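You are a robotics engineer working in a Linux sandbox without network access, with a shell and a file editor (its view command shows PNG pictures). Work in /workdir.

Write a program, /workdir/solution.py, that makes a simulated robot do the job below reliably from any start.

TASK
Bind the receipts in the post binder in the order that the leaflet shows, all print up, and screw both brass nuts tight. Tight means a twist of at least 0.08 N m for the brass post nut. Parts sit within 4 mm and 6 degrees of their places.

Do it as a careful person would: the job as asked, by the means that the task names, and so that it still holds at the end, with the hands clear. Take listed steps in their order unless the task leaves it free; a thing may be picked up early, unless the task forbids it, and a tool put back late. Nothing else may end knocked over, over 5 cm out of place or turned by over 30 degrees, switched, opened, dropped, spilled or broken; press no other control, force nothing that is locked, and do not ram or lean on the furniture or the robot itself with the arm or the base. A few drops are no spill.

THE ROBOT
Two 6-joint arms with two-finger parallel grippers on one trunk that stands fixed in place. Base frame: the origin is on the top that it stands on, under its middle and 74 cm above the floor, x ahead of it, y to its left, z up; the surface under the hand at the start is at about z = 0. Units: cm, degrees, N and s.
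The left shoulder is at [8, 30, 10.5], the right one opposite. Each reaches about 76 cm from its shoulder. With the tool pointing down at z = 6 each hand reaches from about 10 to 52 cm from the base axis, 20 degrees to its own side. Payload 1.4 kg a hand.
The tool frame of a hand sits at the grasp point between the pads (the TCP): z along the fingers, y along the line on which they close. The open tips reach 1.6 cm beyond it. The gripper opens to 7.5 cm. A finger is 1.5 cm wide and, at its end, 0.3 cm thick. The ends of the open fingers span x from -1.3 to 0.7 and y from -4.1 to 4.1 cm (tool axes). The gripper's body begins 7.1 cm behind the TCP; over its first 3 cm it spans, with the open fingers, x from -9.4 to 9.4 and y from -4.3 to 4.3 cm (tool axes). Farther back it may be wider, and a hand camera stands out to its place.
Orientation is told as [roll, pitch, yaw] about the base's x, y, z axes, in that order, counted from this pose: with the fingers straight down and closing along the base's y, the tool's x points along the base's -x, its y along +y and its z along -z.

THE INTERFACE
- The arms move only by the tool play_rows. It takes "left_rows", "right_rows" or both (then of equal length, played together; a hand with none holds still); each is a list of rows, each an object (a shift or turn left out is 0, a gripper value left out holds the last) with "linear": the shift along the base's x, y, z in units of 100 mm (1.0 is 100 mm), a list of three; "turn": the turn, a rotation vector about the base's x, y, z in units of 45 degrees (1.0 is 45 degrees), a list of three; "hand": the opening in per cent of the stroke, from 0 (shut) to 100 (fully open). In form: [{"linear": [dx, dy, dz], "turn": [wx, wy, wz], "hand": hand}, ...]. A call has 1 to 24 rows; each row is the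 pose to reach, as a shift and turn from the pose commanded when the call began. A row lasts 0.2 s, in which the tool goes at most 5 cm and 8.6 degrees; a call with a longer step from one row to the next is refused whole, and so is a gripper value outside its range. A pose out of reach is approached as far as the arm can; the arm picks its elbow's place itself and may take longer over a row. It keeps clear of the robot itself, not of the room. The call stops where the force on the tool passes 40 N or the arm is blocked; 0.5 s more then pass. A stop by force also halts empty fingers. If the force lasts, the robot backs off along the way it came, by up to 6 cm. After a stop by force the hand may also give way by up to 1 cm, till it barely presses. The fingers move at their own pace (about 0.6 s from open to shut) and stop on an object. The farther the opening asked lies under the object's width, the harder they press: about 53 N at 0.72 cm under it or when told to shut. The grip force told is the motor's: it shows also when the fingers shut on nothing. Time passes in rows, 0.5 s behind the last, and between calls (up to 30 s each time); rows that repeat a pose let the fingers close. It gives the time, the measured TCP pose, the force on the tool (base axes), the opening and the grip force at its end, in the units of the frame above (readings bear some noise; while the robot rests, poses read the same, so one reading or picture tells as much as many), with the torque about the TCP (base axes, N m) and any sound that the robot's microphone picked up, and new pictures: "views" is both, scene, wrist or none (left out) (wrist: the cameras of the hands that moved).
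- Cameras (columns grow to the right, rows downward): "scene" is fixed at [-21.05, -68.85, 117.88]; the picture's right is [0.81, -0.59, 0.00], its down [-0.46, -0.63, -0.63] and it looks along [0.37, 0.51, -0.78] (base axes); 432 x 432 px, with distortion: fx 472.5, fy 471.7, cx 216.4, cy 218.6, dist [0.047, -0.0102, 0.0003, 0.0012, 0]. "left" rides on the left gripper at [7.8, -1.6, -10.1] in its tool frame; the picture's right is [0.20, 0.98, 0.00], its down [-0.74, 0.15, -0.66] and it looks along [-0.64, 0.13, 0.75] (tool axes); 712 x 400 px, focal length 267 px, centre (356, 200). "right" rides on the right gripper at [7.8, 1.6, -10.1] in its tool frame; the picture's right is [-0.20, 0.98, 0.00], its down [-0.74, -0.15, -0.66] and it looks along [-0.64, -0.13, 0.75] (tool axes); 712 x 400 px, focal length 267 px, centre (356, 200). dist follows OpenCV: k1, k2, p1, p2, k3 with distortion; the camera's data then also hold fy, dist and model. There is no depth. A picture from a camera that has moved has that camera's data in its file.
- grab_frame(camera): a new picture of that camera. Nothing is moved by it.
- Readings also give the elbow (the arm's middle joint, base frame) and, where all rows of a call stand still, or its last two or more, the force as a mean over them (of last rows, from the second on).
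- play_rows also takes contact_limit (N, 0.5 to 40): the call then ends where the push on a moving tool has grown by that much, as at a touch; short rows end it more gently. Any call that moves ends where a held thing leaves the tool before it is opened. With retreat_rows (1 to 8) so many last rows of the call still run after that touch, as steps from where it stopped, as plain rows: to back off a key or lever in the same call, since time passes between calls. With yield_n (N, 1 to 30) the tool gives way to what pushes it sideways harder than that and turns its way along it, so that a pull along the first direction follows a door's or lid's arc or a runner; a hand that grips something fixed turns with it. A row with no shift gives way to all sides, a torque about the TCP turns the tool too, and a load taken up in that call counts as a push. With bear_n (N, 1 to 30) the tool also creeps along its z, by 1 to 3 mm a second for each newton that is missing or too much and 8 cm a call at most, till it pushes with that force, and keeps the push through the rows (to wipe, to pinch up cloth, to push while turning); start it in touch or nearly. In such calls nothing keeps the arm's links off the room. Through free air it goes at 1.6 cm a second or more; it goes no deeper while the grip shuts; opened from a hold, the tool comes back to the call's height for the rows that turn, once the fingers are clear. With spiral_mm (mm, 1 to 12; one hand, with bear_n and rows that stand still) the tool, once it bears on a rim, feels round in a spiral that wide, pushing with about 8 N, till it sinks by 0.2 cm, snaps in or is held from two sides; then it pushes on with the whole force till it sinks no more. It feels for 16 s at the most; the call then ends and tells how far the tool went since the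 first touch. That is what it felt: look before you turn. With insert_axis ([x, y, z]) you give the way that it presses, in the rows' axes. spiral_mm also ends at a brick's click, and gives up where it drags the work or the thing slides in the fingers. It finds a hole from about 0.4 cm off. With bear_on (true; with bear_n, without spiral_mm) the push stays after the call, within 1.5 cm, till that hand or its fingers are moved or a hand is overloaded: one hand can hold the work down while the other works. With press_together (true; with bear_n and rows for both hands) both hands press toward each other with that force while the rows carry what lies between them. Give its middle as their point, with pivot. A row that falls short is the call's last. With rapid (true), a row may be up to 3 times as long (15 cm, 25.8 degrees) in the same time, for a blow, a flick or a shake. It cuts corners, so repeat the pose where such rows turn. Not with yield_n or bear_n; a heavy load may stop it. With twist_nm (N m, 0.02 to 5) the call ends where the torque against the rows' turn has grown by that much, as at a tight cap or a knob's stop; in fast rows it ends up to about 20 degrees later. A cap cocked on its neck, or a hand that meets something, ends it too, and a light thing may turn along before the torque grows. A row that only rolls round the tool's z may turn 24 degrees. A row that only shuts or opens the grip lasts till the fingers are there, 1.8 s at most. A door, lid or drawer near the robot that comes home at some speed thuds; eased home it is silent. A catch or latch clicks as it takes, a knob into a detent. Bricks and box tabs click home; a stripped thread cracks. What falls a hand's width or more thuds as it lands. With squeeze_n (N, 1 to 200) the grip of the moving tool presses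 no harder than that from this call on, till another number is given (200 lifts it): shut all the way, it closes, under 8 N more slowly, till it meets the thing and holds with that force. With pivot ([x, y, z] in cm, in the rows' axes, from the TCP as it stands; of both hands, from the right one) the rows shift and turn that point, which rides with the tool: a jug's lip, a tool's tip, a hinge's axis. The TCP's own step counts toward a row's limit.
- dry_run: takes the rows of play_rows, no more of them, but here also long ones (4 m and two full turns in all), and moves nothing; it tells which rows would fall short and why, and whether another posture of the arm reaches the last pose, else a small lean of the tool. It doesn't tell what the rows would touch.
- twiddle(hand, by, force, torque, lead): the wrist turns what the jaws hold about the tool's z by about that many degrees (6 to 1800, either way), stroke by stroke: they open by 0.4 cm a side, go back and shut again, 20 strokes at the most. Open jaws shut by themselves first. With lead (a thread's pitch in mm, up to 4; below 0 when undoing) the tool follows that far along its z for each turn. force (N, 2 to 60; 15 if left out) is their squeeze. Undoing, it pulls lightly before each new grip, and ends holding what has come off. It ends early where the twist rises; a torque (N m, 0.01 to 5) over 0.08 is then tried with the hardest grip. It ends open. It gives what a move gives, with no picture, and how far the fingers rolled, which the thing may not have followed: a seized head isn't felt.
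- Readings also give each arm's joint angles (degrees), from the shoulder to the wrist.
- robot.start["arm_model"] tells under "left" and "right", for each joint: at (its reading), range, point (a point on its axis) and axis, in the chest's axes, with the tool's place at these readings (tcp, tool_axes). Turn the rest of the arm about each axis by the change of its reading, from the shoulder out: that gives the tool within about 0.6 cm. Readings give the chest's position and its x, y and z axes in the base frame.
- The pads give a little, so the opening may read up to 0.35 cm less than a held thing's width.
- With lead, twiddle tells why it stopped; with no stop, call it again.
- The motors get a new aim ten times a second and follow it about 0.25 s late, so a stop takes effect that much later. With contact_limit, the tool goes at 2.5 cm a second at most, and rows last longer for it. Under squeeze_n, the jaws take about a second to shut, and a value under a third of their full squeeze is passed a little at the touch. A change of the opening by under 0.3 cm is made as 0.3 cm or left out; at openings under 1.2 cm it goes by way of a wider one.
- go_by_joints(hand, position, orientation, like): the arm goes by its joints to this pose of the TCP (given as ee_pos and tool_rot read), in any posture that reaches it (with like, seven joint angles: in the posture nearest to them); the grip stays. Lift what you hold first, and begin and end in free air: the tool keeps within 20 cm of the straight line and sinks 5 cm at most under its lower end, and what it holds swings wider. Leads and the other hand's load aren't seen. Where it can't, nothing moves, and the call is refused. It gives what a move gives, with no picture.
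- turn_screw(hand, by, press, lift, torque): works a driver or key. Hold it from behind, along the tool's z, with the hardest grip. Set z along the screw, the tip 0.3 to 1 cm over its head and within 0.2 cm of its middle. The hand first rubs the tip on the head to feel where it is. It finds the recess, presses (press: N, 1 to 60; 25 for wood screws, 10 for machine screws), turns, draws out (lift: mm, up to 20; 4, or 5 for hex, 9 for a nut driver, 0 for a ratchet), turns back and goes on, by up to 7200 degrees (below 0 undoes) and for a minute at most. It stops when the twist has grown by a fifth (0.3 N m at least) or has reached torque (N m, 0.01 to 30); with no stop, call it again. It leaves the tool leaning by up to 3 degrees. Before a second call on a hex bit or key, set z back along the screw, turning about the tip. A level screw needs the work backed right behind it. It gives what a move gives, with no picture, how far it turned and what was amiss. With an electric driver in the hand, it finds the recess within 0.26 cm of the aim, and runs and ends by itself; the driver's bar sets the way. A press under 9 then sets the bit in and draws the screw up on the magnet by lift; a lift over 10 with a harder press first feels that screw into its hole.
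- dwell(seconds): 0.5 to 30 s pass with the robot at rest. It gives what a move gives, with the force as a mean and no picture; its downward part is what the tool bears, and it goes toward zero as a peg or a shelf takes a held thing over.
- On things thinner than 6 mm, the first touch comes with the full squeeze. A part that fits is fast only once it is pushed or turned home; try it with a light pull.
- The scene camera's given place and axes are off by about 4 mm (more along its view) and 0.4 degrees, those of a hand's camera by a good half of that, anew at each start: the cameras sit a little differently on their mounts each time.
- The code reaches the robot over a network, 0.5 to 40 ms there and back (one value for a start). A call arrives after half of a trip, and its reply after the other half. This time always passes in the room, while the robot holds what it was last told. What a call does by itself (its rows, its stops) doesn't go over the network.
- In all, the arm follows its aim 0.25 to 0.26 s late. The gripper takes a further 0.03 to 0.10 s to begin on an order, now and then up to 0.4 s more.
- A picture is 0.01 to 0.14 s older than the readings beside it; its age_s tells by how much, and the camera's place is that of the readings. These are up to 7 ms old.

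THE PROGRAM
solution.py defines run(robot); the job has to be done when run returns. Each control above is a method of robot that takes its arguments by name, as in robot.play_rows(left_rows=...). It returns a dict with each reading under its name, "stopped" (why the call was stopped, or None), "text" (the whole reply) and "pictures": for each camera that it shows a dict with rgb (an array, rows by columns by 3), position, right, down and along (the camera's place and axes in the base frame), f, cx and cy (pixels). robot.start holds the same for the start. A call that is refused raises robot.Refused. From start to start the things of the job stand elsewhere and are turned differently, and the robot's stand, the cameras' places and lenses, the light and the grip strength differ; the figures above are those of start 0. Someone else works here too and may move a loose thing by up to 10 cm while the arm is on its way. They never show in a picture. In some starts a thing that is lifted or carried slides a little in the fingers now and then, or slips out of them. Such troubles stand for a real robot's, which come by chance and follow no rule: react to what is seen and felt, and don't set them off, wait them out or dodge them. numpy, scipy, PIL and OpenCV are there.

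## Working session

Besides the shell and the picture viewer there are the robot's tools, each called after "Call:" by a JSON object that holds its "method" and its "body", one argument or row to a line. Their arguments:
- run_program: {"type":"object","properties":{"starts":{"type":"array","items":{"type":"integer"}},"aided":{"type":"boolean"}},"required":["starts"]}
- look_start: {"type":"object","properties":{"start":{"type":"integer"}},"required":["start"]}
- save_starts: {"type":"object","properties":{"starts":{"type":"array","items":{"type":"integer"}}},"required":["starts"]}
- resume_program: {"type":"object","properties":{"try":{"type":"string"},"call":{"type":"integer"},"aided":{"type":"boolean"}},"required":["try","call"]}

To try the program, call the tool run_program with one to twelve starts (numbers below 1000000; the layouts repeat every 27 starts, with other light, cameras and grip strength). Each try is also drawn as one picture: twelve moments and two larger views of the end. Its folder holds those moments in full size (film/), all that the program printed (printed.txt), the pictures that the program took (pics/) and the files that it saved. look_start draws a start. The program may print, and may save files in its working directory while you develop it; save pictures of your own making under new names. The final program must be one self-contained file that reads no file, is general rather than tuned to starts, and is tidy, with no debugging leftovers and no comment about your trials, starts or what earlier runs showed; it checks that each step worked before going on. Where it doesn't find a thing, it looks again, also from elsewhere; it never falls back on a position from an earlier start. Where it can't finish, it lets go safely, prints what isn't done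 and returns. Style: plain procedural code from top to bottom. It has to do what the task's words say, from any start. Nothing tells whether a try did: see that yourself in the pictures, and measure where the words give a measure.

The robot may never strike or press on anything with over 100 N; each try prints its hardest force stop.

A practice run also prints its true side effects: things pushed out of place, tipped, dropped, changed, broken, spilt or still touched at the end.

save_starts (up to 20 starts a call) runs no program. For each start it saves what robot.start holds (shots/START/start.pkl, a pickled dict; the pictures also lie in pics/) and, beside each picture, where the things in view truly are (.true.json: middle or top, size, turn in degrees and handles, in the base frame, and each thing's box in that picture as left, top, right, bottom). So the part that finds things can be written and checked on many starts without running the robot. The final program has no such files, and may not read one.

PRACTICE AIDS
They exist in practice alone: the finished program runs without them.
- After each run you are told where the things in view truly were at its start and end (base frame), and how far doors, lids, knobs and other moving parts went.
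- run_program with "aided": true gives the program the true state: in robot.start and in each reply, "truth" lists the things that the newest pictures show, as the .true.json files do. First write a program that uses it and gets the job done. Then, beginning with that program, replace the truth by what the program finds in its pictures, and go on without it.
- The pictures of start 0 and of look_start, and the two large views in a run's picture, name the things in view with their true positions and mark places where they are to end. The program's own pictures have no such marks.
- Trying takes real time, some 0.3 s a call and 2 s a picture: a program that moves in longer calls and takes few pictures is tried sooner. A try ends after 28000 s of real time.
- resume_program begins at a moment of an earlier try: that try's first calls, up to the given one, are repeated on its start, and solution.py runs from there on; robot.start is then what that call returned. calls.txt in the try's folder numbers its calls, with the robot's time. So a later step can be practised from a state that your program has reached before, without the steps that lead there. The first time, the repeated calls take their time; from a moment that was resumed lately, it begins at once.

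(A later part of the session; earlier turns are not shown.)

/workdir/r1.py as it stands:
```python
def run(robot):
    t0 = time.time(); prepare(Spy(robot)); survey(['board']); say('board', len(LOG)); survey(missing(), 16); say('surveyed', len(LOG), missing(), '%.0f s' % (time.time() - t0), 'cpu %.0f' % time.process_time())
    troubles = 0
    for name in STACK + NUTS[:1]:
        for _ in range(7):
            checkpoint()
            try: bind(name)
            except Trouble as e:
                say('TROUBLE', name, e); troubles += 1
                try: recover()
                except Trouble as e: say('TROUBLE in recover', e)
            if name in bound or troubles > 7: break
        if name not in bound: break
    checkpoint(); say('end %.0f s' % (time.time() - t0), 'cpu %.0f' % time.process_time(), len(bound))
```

View /workdir/v/a.png

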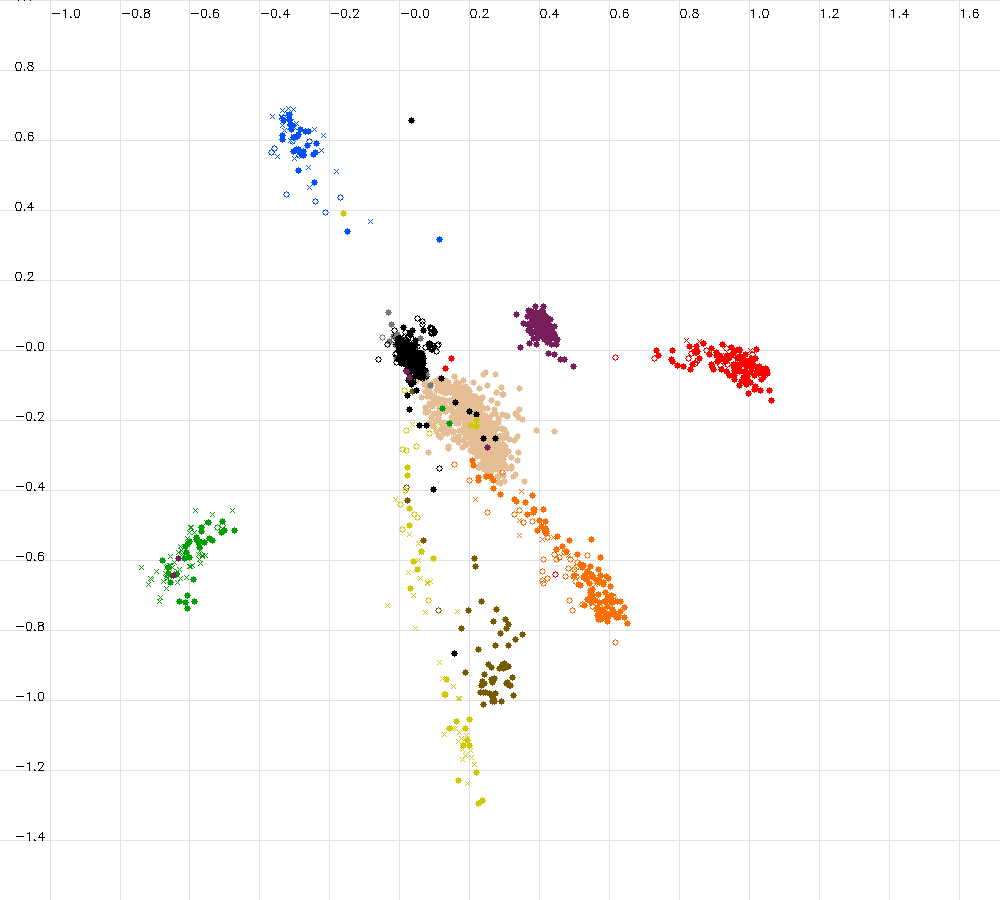

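```bash
cd /workdir; wc -l src/*.py dev.py mk r1.py s1.py s2.py; cat src/a_core.py
```

```text
  257 src/a_core.py
  319 src/b_vision.py
  132 src/c_find.py
  293 src/d_plan.py
  398 src/e_task.py
   65 dev.py
    2 mk
   14 r1.py
   33 s1.py
   31 s2.py
 1544 total
"""Binds the receipts in the post binder.  Units: cm, degrees, N.  Poses are 4 x 4 matrices."""
import itertools

import cv2
import numpy as np
from scipy.spatial.transform import Rotation

# ---------------------------------------------------------------- the robot

SIDE = {"left": 1, "right": -1}
DOWN = np.diag([-1.0, 1.0, -1.0, 1.0])
LIMITS = np.array([[-148, 173], [-88, 118], [2, 175], [-88, 88], [2, 178], [-118, 118]], float)
LAG = np.array([0.3, 1.0, 1.0, 0.8, 0.85, 0.9])  # how far friction keeps a joint behind its command
SLACK = np.array([0.25, 0.08, 0.08, 0.15, 0.3, 0.2])  # play between a motor and its link
RUN_UP = np.array([1.0, 1.5, 2.0, -2.1, 2.5, 2.0])  # joint steps that together lower the tool about straight
FINGER_END = 1.6
FINGER_MIDDLE = -0.2

arms = {}
room = {}


class Trouble(Exception):
    """A step did not work."""


# ---------------------------------------------------------------- geometry

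def shift(x=0.0, y=0.0, z=0.0):
    pose = np.eye(4)
    pose[:3, 3] = x, y, z
    return pose


def turn(x=0.0, y=0.0, z=0.0):
    pose = np.eye(4)
    pose[:3, :3] = cv2.Rodrigues(np.radians([x, y, z]))[0]
    return pose


def nudge(step):
    return shift(*step[:3]) @ turn(*step[3:])


def turn_of(pose):
    return Rotation.from_matrix(pose[:3, :3]).as_rotvec(degrees=True)


def yaw_of(pose):
    return np.degrees(np.arctan2(pose[1, 0], pose[0, 0]))


def wrap(angle):
    return (angle + 180) % 360 - 180


def inverse(pose):
    return np.linalg.inv(pose)


def carry(pose, points):
    return np.asarray(points) @ pose[:3, :3].T + pose[:3, 3]


def carry_each(poses, points):
    return np.asarray(points) @ poses[..., :3, :3].swapaxes(-1, -2) + poses[..., None, :3, 3]


def apart(first, second):
    """How far two poses are from each other, seen from above."""
    return np.linalg.norm((first - second)[..., :2, 3], axis=-1)


def lying(x, y, z, yaw):
    return shift(x, y, z) @ turn(z=yaw)


def levelled(pose, z):
    return lying(pose[0, 3], pose[1, 3], z, yaw_of(pose))


def slopes(function, at, step=1e-3):
    """The value of a vector function and its Jacobian."""
    value = function(at)
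    return value, np.stack([(function(at + step * unit) - value) / step for unit in np.eye(len(at))], axis=-1)


# ---------------------------------------------------------------- kinematics

def links(hand, q):
    """The frames of the elbow, the wrist's pitch joint and the tool."""
    side = SIDE[hand]
    elbow = shift(6, 30 * side, 10.5) @ turn(z=-side * q[0]) @ shift(x=2) @ turn(y=q[1]) @ shift(z=26.4)
    wrist = elbow @ turn(y=q[2]) @ shift(-6, 0, 24.5) @ turn(y=q[3])
    tool = wrist @ shift(z=7.4) @ turn(x=-side * (q[4] - 90)) @ turn(z=-side * q[5]) @ shift(4.4, 0, 16.63)
    return elbow, wrist, tool


def forward(hand, q):
    return links(hand, q)[2]


def backward(hand, pose):
    """The joint angles for a tool pose, or for each of many.  Where the arm is too short, the elbow's is far past its end."""
    side = SIDE[hand]
    x, y, z = (pose[..., :3, :] @ [-4.4, 0, -16.63, 1] - [6, 30 * side, 10.5]).T
    ahead, left, up = (pose[..., row, :3].T for row in range(3))
    swing = np.arctan2(y, x)
    radial, across = ahead * np.cos(swing) + left * np.sin(swing), left * np.cos(swing) - ahead * np.sin(swing)
    sideways, pitch = np.arcsin(np.clip(-across[2], -1, 1)), np.arctan2(radial[2], up[2]) % (2 * np.pi)
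    out, rise = np.hypot(x, y) - 2 - 7.4 * np.sin(pitch), z - 7.4 * np.cos(pitch)
    upper, lower = 26.4, np.hypot(6, 24.5)
    cosine = (out ** 2 + rise ** 2 - upper ** 2 - lower ** 2) / (2 * upper * lower)
    bend = np.arccos(np.clip(cosine, -1, 1)) - (cosine > 1)
    shoulder = np.arctan2(out, rise) - np.arctan2(lower * np.sin(bend), upper + lower * cosine)
    elbow = bend + np.arctan2(6, 24.5)
    sine, cosine = np.sin(pitch), np.cos(pitch)
    roll = np.arctan2(across[0] * np.cos(sideways) + (radial[0] * sine + up[0] * cosine) * np.sin(sideways), radial[0] * cosine - up[0] * sine)
    return np.degrees([-side * swing, shoulder, elbow, pitch - shoulder - elbow, np.pi / 2 - side * sideways, -side * roll]).T


def tool_pose(hand):
    """Where the tool truly is: its readings with the offsets that the pictures have shown."""
    return forward(hand, arms[hand]["q"] + arms[hand]["offset"])


def joints_for(hand, pose):
    """The joint readings at which the tool is truly at this pose."""
    return backward(hand, pose) - arms[hand]["offset"]


def leeway(q):
    """How many degrees the joints are from their ends, and the elbow from being straight."""
    return np.minimum(np.minimum(q - LIMITS[:, 0], LIMITS[:, 1] - q).min(axis=-1), (q[..., 2] - 22) / 3)


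# ---------------------------------------------------------------- moving

def read_pose(reply, hand):
    pose = shift(*reply[hand + "_ee_pos"])
    pose[:3, :3] = Rotation.from_euler("xyz", reply[hand + "_tool_rot"], degrees=True).as_matrix()
    return pose @ DOWN


def take_readings(reply):
    for hand, arm in arms.items():
        arm["q"] = backward(hand, read_pose(reply, hand))
        arm["width"] = reply[hand + "_gripper_width"]


def start_arms(robot):
    room["robot"] = robot
    for hand, side in SIDE.items():
        mount = shift(7.81, -1.61 * side, -10.09)
        mount[:3, :3] = [[0.2030 * side, -0.7386, -0.6428], [0.9792, 0.1531 * side, 0.1332 * side], [0, -0.6565, 0.7543]]
        arms[hand] = dict(aim=read_pose(robot.start, hand), bias=np.zeros(6), offset=np.zeros(6),
                          doubt=np.eye(6) * 2.0 ** 2, mount=mount, holds=None)
    take_readings(robot.start)
    for arm in arms.values():
        arm["seen_at"] = arm["q"]


def play(hand, commands, opening=None, **options):
    """Sends the joint commands as rows.  False if they were cut short."""
    arm = arms[hand]
    aims = [arm["aim"]]
    for command in commands:
        first, last = aims[-1], forward(hand, np.clip(command, LIMITS[:, 0] + 0.7, LIMITS[:, 1] - 0.7))
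        way, rotation = last[:3, 3] - first[:3, 3], turn_of(last @ inverse(first))
        count = int(max(np.linalg.norm(way) / 4.9, np.linalg.norm(rotation) / 8.4)) + 1
        for part in np.arange(1, count + 1) / count:
            aims.append(turn(*rotation * part) @ first)
            aims[-1][:3, 3] = first[:3, 3] + way * part
    for begin in range(1, len(aims), 24):
        rows = []
        for aim in aims[begin:begin + 24]:
            rows.append({"linear": ((aim - arm["aim"])[:3, 3] / 10).tolist(),
                         "turn": (turn_of(aim @ inverse(arm["aim"])) / 45).tolist()})
            if opening is not None:
                rows[-1]["hand"] = float(np.clip(opening / 7.5 * 100, 0, 100))
        reply = room["robot"].play_rows(**{hand + "_rows": rows}, **options)
        take_readings(reply)
        arm["aim"] = aims[begin:begin + 24][-1]
        if reply["stopped"] or "out of reach" in reply["text"]:
            arm["aim"] = read_pose(reply, hand)
            return False
    return True


def follow(hand, path, opening=None, **options):
    """Moves through joint readings, with each joint's command ahead by what its friction takes."""
    arm = arms[hand]
    last, push, commands = arm["q"], np.zeros(6), []
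    for q in path:
        moves = np.abs(q - last) > 0.12
        push, last = np.where(moves, np.sign(q - last), push), np.where(moves, q, last)
        commands.append(q + arm["bias"] + push * LAG)
    return play(hand, commands + commands[-1:], opening, **options)


def joint_line(hand, first, last):
    """Steps from one set of joint angles to another, slow at both ends."""
    a, b = forward(hand, first), forward(hand, last)
    size = max(np.linalg.norm((a - b)[:3, 3]) / 3.0, np.abs(last - first).max() / 5.5)
    count = int(size + min(size, 1.0)) + 1
    parts = np.arange(1, count + 1) / count
    return [first + (last - first) * part for part in (parts + parts ** 2 * (3 - 2 * parts)) / 2]


def reach(hand, pose):
    q = joints_for(hand, pose)
    if leeway(q) < -2:
        raise Trouble("a pose is out of reach")
    return q


def slide(hand, pose, opening=None, step=1.5):
    """Takes the tool straight to a pose near by."""
    first = tool_pose(hand)
    way, rotation = pose[:3, 3] - first[:3, 3], turn_of(pose @ inverse(first))
    count = int(max(np.linalg.norm(way), np.linalg.norm(rotation) / 3) / step) + 1
    path = []
    for part in np.arange(1, count + 1) / count:
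        between = turn(*rotation * part) @ first
        between[:3, 3] = first[:3, 3] + way * part
        path.append(reach(hand, between))
    if not follow(hand, path, opening):
        raise Trouble("a move was stopped")


def approach(hand, q, opening=None, learn=0.5):
    """Comes down on these joint readings with every joint going the same way as always, which takes up its play."""
    arm = arms[hand]
    lag = np.sign(RUN_UP) * LAG
    run_up = [q - RUN_UP - lag] * 3 + [q + lag - RUN_UP * left for left in (1, 0.65, 0.35, 0.15, 0, 0, 0)]
    if not play(hand, [command + arm["bias"] for command in run_up], opening):
        raise Trouble("a move was stopped")
    arm["bias"] = np.clip(arm["bias"] + learn * (q - arm["q"]), -1.5, 1.5)


def shoulder_turn(hand, q, depth):
    """The turn of the shoulder alone that lowers the tool by so much."""
    unit = np.eye(6)[1]
    return unit * depth / (forward(hand, q) - forward(hand, q + unit))[2, 3]


def dip(hand, depth):
    """Lowers the tool by the shoulder alone, so that the other joints stay where friction holds them."""
    arm = arms[hand]
    change = shoulder_turn(hand, arm["q"], depth)
    change += np.sign(change) * LAG
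    if not play(hand, [arm["q"] + arm["bias"] + change * part for part in (0.2, 0.4, 0.6, 0.8, 1, 1)]):
        raise Trouble("a move was stopped")


def set_fingers(hand, opening, squeeze=200):
    play(hand, [backward(hand, arms[hand]["aim"])], opening, squeeze_n=squeeze)
```

```bash
cd /workdir; cat src/b_vision.py
```

```text
# ---------------------------------------------------------------- the things

ORDER = ["green", "orange", "blue", "red", "yellow"]  # from the bottom up, each card under its bundle
REST_TOP = 1.3
POST_TOP = 8.3
POSTS = np.array([[-4.0, 1.7, 0.0], [4.0, 1.7, 0.0]])

# A thing's frame lies on its top face, midway between its holes, with x along it.
# Depth is how far the fingertips reach below that face; spins are the turns that leave the thing alike.
SHAPES = {
    "board": dict(size=(15.6, 6.8, 0.7), colour="maroon", holes=[], middle=0.7),
    "bundle": dict(size=(13.0, 5.6, 0.9), colour="paper", holes=POSTS, depth=0.7),
    "cover": dict(size=(13.6, 5.6, 0.5), colour="maroon", holes=POSTS, depth=0.55),
    "strip": dict(size=(11.0, 1.6, 0.5), colour="steel", holes=POSTS * [1, 0, 0], depth=0.55, spins=(0, 180)),
    "nut": dict(size=(2.2, 2.2, 1.3), colour="brass", holes=[], depth=0.75, side=0.8, spins=range(0, 360, 20)),
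}
for number, colour in enumerate(ORDER):
    SHAPES[colour + " card"] = dict(size=(13.0, 5.6, 0.2), colour=colour, holes=POSTS, depth=0.55, tab=2.2 - 1.1 * number)
for shape in SHAPES.values():
    shape.setdefault("middle", 0.0)
    shape.setdefault("spins", (0,))

# Colours as log(red / green), log(blue / green).
WOOD = np.array([0.23, -0.24])
HUES = dict(paper=(0.01, -0.04), red=(0.92, -0.05), orange=(0.56, -0.66), yellow=(0.15, -0.92), green=(-0.6, -0.58),
            blue=(-0.3, 0.6), maroon=(0.4, 0.03))
METALS = dict(steel=(0.01, -0.02), brass=(0.25, -0.85))

# The outlines of the two fingers in the right hand's picture, shut and open.
FINGER_OUTLINES = np.array([
    [[(349, 163), (355, 180), (366, 317), (486, 313), (503, 350), (503, 400), (263, 400), (263, 354), (284, 283)],
     [(277, 175), (288, 193), (298, 327), (342, 327), (355, 360), (355, 400), (139, 400), (139, 364), (178, 293)]],
    [[(352, 163), (367, 200), (430, 282), (437, 312), (440, 366), (440, 400), (350, 400), (350, 340), (347, 175)],
     [(431, 148), (463, 182), (577, 265), (598, 293), (548, 366), (555, 400), (466, 400), (464, 340), (428, 160)]]])


# ---------------------------------------------------------------- seeing

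def clear_of_fingers(hand, width):
    covered = np.zeros((400, 712), np.uint8)
    for shut, wide in FINGER_OUTLINES:
        cv2.fillPoly(covered, [np.int32(shut + (wide - shut) * width / 7.5)], 1)
    cv2.fillPoly(covered, [np.int32([(195, 374), (500, 349), (520, 400), (195, 400)])], 1)
    covered = cv2.dilate(covered, cv2.getStructuringElement(cv2.MORPH_ELLIPSE, (15, 15)))
    covered[:3] = covered[-3:] = covered[:, :3] = covered[:, -3:] = 1
    return np.float32(1 - (covered if hand == "right" else covered[:, ::-1]))


def make_view(hand, picture):
    arm = arms[hand]
    smooth = cv2.GaussianBlur(np.float32(picture["rgb"]), (0, 0), 0.6)
    logs = np.log(smooth + 10)
    hue = logs[..., [0, 2]] - logs[..., [1]]
    overexposed = np.clip((smooth[..., 0] - 243) / 8, 0, 1) * np.clip((0.8 - smooth[..., 2] / smooth[..., 0]) / 0.1, 0, 1)
    hue[..., 0] += overexposed * np.clip((245 - smooth[..., 1]) / 150, 0, 0.25)
    wooden = np.linalg.norm(hue - WOOD, axis=2)[::8, ::8] < 0.15
    if wooden.mean() > 0.1:
        hue -= np.float32(np.median(hue[::8, ::8][wooden], axis=0) - WOOD)
    wooden = np.float32(wooden) + 1e-3
    wood_light = cv2.GaussianBlur(logs[::8, ::8, 2] * wooden, (0, 0), 7) / cv2.GaussianBlur(wooden, (0, 0), 7)
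    return dict(hand=hand, rgb=smooth, hue=hue, light=logs[..., 2] - cv2.resize(wood_light, (712, 400)),
                clear=clear_of_fingers(hand, arm["width"]), q=arm["q"], pose=tool_pose(hand) @ arm["mount"],
                focal=picture["f"], centre=np.array([picture["cx"], picture["cy"]]))


def look(hand):
    arm = arms[hand]
    travel = np.abs(arm["q"] - arm["seen_at"]).max()
    arm["doubt"] = arm["doubt"] + np.eye(6) * (0.007 * travel) ** 2
    arm["seen_at"] = arm["q"]
    return make_view(hand, room["robot"].grab_frame(camera=hand)["pictures"][hand])


def pixels(view, points):
    local = carry(inverse(view["pose"]), points)
    return local[..., :2] / np.maximum(local[..., 2:], 1e-3) * view["focal"] + view["centre"]


def sample(image, at):
    grid = np.float32(np.clip(at, -9, 999)).reshape(-1, at.shape[-2], 2)
    values = cv2.remap(image, grid, None, cv2.INTER_LINEAR)
    return values.reshape(at.shape[:-1] + image.shape[2:])


def likeness(view, colour):
    """For each pixel, from 0 to 1, how much more it looks like this colour than like the table."""
    if colour not in view:
        axis = {**HUES, **METALS}[colour] - WOOD
        along = (view["hue"] - WOOD) @ axis / (axis @ axis)
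        across = np.abs((view["hue"] - WOOD) @ [axis[1], -axis[0]]) / (axis @ axis)
        like = np.clip(1.3 * along, 0, 1) * np.clip(2 - 2.5 * across / np.maximum(along, 0.6), 0, 1)
        if colour == "paper":
            like *= np.clip(view["light"] / 0.4 + 0.2, 0, 1)
        view[colour] = np.float32(like)
    return view[colour]


def masks_of(shape, yaw, cell):
    """Templates of a thing's face and of the margin round it, seen from above."""
    length, width, _ = shape["size"]
    count = int(np.hypot(length + 2, width + 2) / 2 / cell)
    steps = np.arange(-count, count + 1) * cell
    x, y = carry(turn(z=-yaw), np.dstack([*np.meshgrid(steps, steps), np.zeros((len(steps),) * 2)])).T[:2]
    x, y = x.T, y.T
    outside = np.maximum(np.abs(x) - length / 2, np.abs(y) - width / 2)
    if shape["colour"] == "brass":
        outside = np.hypot(x, y) - length / 2
    face, margin = outside < -0.1, (outside > 0.2) & (outside < 1.1)
    if shape["colour"] == "paper":
        face &= np.abs(x) > 1.8
    return np.float32(face / face.sum()), np.float32(margin / margin.sum())


def candidates(view, shape, top, middle, reach, most=4, cell=0.45):
    """Rough poses at which a thing of this shape may lie with its top at this height, the best first."""
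    steps = np.arange(-reach - 8, reach + 8, cell)
    grid = np.dstack([*np.meshgrid(middle[0] + steps, middle[1] + steps), np.full((len(steps),) * 2, top)])
    at = pixels(view, grid)
    rays = grid - view["pose"][:3, 3]
    seen = sample(view["clear"], at) * (np.linalg.norm(rays[..., :2], axis=2) < -2.3 * rays[..., 2])
    seen = np.float32(seen)
    like = sample(likeness(view, shape["colour"]), at) * seen
    if shape["colour"] == "brass":
        like = np.maximum(like, sample(np.float32(np.clip(view["light"] / 0.3 - 0.7, 0, 1)), at) * seen)
    best, best_yaw = np.zeros_like(like), np.zeros_like(like)
    for yaw in [0] if shape["colour"] == "brass" else range(0, 180, 10):
        face, margin = masks_of(shape, yaw, cell)
        face_seen, margin_seen, on_face, on_margin = (cv2.filter2D(image, -1, mask, borderType=cv2.BORDER_CONSTANT)
                                                      for image in (seen, like) for mask in (face, margin))
        contrast = on_face / (face_seen + 0.01) - 1.3 * on_margin / (margin_seen + 0.01)
        score = contrast * np.clip(face_seen / 0.7, 0, 1)
        best_yaw[score > best] = yaw
        best = np.maximum(best, score)
    best[np.abs(grid[..., :2] - middle[:2]).max(axis=2) > reach] = 0
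    found = []
    while len(found) < most and best.max() > 0.25:
        peak = np.unravel_index(best.argmax(), best.shape)
        found.append(lying(*grid[peak], best_yaw[peak]) @ shift(x=-shape["middle"]))
        best[np.linalg.norm(grid - grid[peak], axis=2) < shape["size"][1] * 0.9] = 0
    return found


def circle(middle, radius, count):
    angles = np.linspace(0, 2 * np.pi, count, endpoint=False)
    outward = np.c_[np.cos(angles), np.sin(angles), np.zeros(count)]
    return middle + radius * outward, outward


def outline(shape, eye, edges):
    """Points on a thing's edges, with their outward directions: of its "face", of its whole "body" as seen from eye, or "both"."""
    length, width, height = shape["size"]
    if shape["colour"] == "brass":
        points, outward = circle(np.zeros(3), length / 2, 32)
    else:
        points, outward = [], []
        for sign in (-1, 1):
            for x in np.arange(-length / 2 + 0.4, length / 2 - 0.3, 0.3):
                if shape["colour"] != "paper" or abs(x) > 1.9:
                    points.append([x + shape["middle"], sign * width / 2, 0])
                    outward.append([0, sign, 0])
            for y in np.linspace(0.3 - width / 2, width / 2 - 0.3, int(width / 0.25)):
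                if sign < 0 or abs(y - shape.get("tab", 99)) > 0.8:
                    points.append([sign * length / 2 + shape["middle"], y, 0])
                    outward.append([sign, 0, 0])
        points, outward = np.array(points), np.array(outward, float)
    faces_eye = ((eye - points) * outward).sum(axis=1) > 0
    lower = points - [0, 0, shape.get("side", height)] * faces_eye[:, None]
    if edges == "both":
        apart = faces_eye & (np.linalg.norm(np.cross(points - eye, lower - eye), axis=1) > 0.011 * ((points - eye) ** 2).sum(axis=1))
        return np.vstack([points, lower[apart]]), np.vstack([outward, outward[apart]])
    return lower if edges == "body" else points, outward


def hole_rims(shape):
    rims = [circle(hole, 0.33, 14) for hole in shape["holes"]]
    return np.vstack([rim[0] for rim in rims]), -np.vstack([rim[1] for rim in rims])


def find_edges(view, pose, points, outward, reach, image, signed):
    """Searches across each edge point for the step in the image: where it is, which way is across, and how strong."""
    at = pixels(view, carry(pose, points))
    sideways = np.cross(outward, np.where(np.abs(outward[:, 2:]) < 0.5, [0, 0, 1], [1, 0, 0]))
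    tangent = pixels(view, carry(pose, points + 0.02 * sideways)) - at
    across = tangent[:, ::-1] * [1, -1] / (np.linalg.norm(tangent, axis=1, keepdims=True) + 1e-9)
    across *= np.sign(((pixels(view, carry(pose, points + 0.02 * outward)) - at) * across).sum(axis=1, keepdims=True))
    window = 5 if signed else 3
    steps = np.arange(-2 * reach - window, 2 * reach + window + 1) / 2
    lines = at[:, None] + steps[None, :, None] * across[:, None]
    along = across[:, None, ::-1] * [1, -1]
    profile = np.atleast_3d(sum(sample(image, lines + k * along) for k in (-1, 0, 1)) / 3)
    sums = np.cumsum(np.pad(profile, ((0, 0), (1, 0), (0, 0))), axis=1)
    k = np.arange(window, len(steps) - window)
    fall = (sums[:, k] - sums[:, k - window] - sums[:, k + window + 1] + sums[:, k + 1]) / window
    response = fall[..., 0] if signed else np.linalg.norm(fall, axis=2)
    peak = (response * (1 - 0.4 * (steps[k] / reach) ** 2)).argmax(axis=1)
    rows, inner = np.arange(len(at)), np.clip(peak, 1, len(k) - 2)
    before, strength, after = response[rows, inner - 1], response[rows, inner], response[rows, inner + 1]
    offset = steps[k][inner] + 0.25 * np.clip((before - after) / np.minimum(before - 2 * strength + after, -1e-6), -2, 2)
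    seen = sample(view["clear"], at[None])[0] > 0.99
    return at + offset[:, None] * across, across, strength * (peak == inner) * seen, seen


def solve(residuals, step, spread, rounds=3, scale=0.5):
    """Robust least squares in pixels, with a prior of this spread on the unknowns.  Gives them and their covariance."""
    prior = np.diag(1 / np.square(spread))
    for _ in range(rounds):
        value, jacobian = slopes(residuals, step)
        weighted = jacobian.T / (1 + (value / scale) ** 2)
        covariance = np.linalg.inv(weighted @ jacobian + prior)
        step = step - covariance @ (weighted @ value + prior @ step)
    return step, covariance


def fit_edges(view, shape, guess, spread, reaches, rough_edges, fine_edges):
    step = np.zeros(6)
    for number, reach in enumerate([*reaches, 3, 2, 2]):
        rough = number < len(reaches)
        pose = guess @ nudge(step)
        points, outward = outline(shape, carry(inverse(pose), view["pose"][:3, 3]), rough_edges if rough else fine_edges)
        if rough:
            image, least = view["light"] if shape["colour"] == "paper" else likeness(view, shape["colour"]), 0.25
        else:
            image, least = view["rgb"], 7
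            if len(shape["holes"]):
                points, outward = (np.vstack(pair) for pair in zip((points, outward), hole_rims(shape)))
        edges, across, strength, seen = find_edges(view, pose, points, outward, reach, image, rough)
        good = strength > least

        def residuals(trial):
            return ((pixels(view, carry(guess @ nudge(trial), points[good])) - edges[good]) * across[good]).sum(axis=1)

        step, covariance = solve(residuals, step, spread, scale=reach / 4)
    agreeing = (np.abs(residuals(step)) < 0.9).sum()
    return dict(pose=guess @ nudge(step), covariance=covariance, agree=agreeing / max(seen.sum(), 1), seen=seen.mean())


def fit(view, shape, guess, spread, reaches=(12, 8, 5)):
    """Fits a thing's outline to the picture.  Gives its pose, how much of the outline agrees, and how much is in view."""
    if shape["colour"] in ORDER + ["maroon"]:
        return fit_edges(view, shape, guess, spread, reaches, "body", "body")
    fits = [fit_edges(view, shape, guess, spread, reaches, edges, "both") for edges in ("face", "body")]
    return max(fits, key=lambda found: found["agree"])


def spot(view, image, pose, middle, radius):
    """The mean of an image over a disc on a thing's face, or None if that is hidden."""
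    points = np.vstack([circle(np.array(middle), radius * part, 8)[0] for part in (0.5, 1)])
    at = pixels(view, carry(pose, points))[None]
    return sample(image, at)[0].mean(axis=0) if sample(view["clear"], at).min() > 0.99 else None


def hole_contrast(view, pose, holes):
    """How plainly holes show at those of these places that are in view."""
    contrasts = []
    for hole in holes:
        inside = spot(view, view["rgb"], pose, hole, 0.16)
        rim = sample(view["rgb"], pixels(view, carry(pose, circle(hole, 0.62, 12)[0]))[None])[0]
        if inside is not None:
            contrasts.append(np.percentile(np.linalg.norm(np.log((rim + 10) / (inside + 10)), axis=1), 25))
    return np.mean(contrasts) if contrasts else 0.0


def stud_glint(view, binder):
    """How plainly both studs gleam above a board at this pose."""
    if "glint" not in view:
        view["glint"] = cv2.dilate(cv2.morphologyEx(view["light"], cv2.MORPH_TOPHAT, np.ones((11, 11))), np.ones((11, 11)))
    at = pixels(view, carry(binder, POSTS + [0, 0, POST_TOP - 0.9]))[None]
    return (sample(view["glint"], at) * sample(view["clear"], at)).min()


def shows_colour(view, shape, pose, halves=2):
    """Whether so many halves of a thing's face are in view, and none has a wrong colour."""
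    length, width, _ = shape["size"]
    choices, colours = {**HUES, None: WOOD}, []
    for sign in (-1, 1):
        points = [[sign * x * length + shape["middle"], y * width, 0] for x in (0.2, 0.28, 0.36, 0.44) for y in (-0.35, -0.1, 0.1, 0.4)]
        at = pixels(view, carry(pose, points))[None]
        hues = sample(view["hue"], at)[0][sample(view["clear"], at)[0] > 0.99]
        if len(hues) >= 3:
            colours.append(min(choices, key=lambda name: np.linalg.norm(np.median(hues, axis=0) - choices[name])))
    return len(colours) >= halves and set(colours) == {shape["colour"]}


def band_colour(view, pose):
    """The colour of a bundle's band, or None if it is hidden.  The yellow band may look as pale as the paper."""
    hues = [spot(view, view["hue"], pose, (0, y, 0), 0.6) for y in (-2, -1, 0, 1, 2)]
    hues = [hue for hue in hues if hue is not None]
    if not hues:
        return None
    hue = np.median(hues, axis=0) - HUES["paper"]
    if np.linalg.norm(hue) < 0.15:
        return "yellow"
    return max(ORDER, key=lambda colour: hue @ HUES[colour] / np.linalg.norm(HUES[colour]))


def learn_offsets(view, found, top):
    """Corrects the arm's joint offsets by a thing that is known to lie level with its top at this height."""
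    hand = view["hand"]
    arm = arms[hand]
    in_camera = inverse(view["pose"]) @ found["pose"]

    def unevenness(change):
        pose = forward(hand, view["q"] + change[:6]) @ arm["mount"] @ in_camera @ nudge(change[6:])
        return np.array([pose[2, 3] - top, np.degrees(pose[2, 0]), np.degrees(pose[2, 1])])

    error, jacobian = slopes(unevenness, np.r_[arm["offset"], np.zeros(6)])
    by_joint, by_fit = jacobian[:, :6], jacobian[:, 6:]
    noise = by_fit @ found["covariance"] @ by_fit.T + by_joint * SLACK ** 2 @ by_joint.T + np.diag([0.1, 0.3, 0.3]) ** 2
    weight = np.linalg.inv(by_joint @ arm["doubt"] @ by_joint.T + noise)
    if error @ weight @ error > 20:
        return False
    gain = arm["doubt"] @ by_joint.T @ weight
    arm["offset"] = arm["offset"] - gain @ error
    arm["doubt"] = arm["doubt"] - gain @ by_joint @ arm["doubt"]
    view["pose"] = forward(hand, view["q"] + arm["offset"]) @ arm["mount"]
    found["pose"] = view["pose"] @ in_camera
    return True
```

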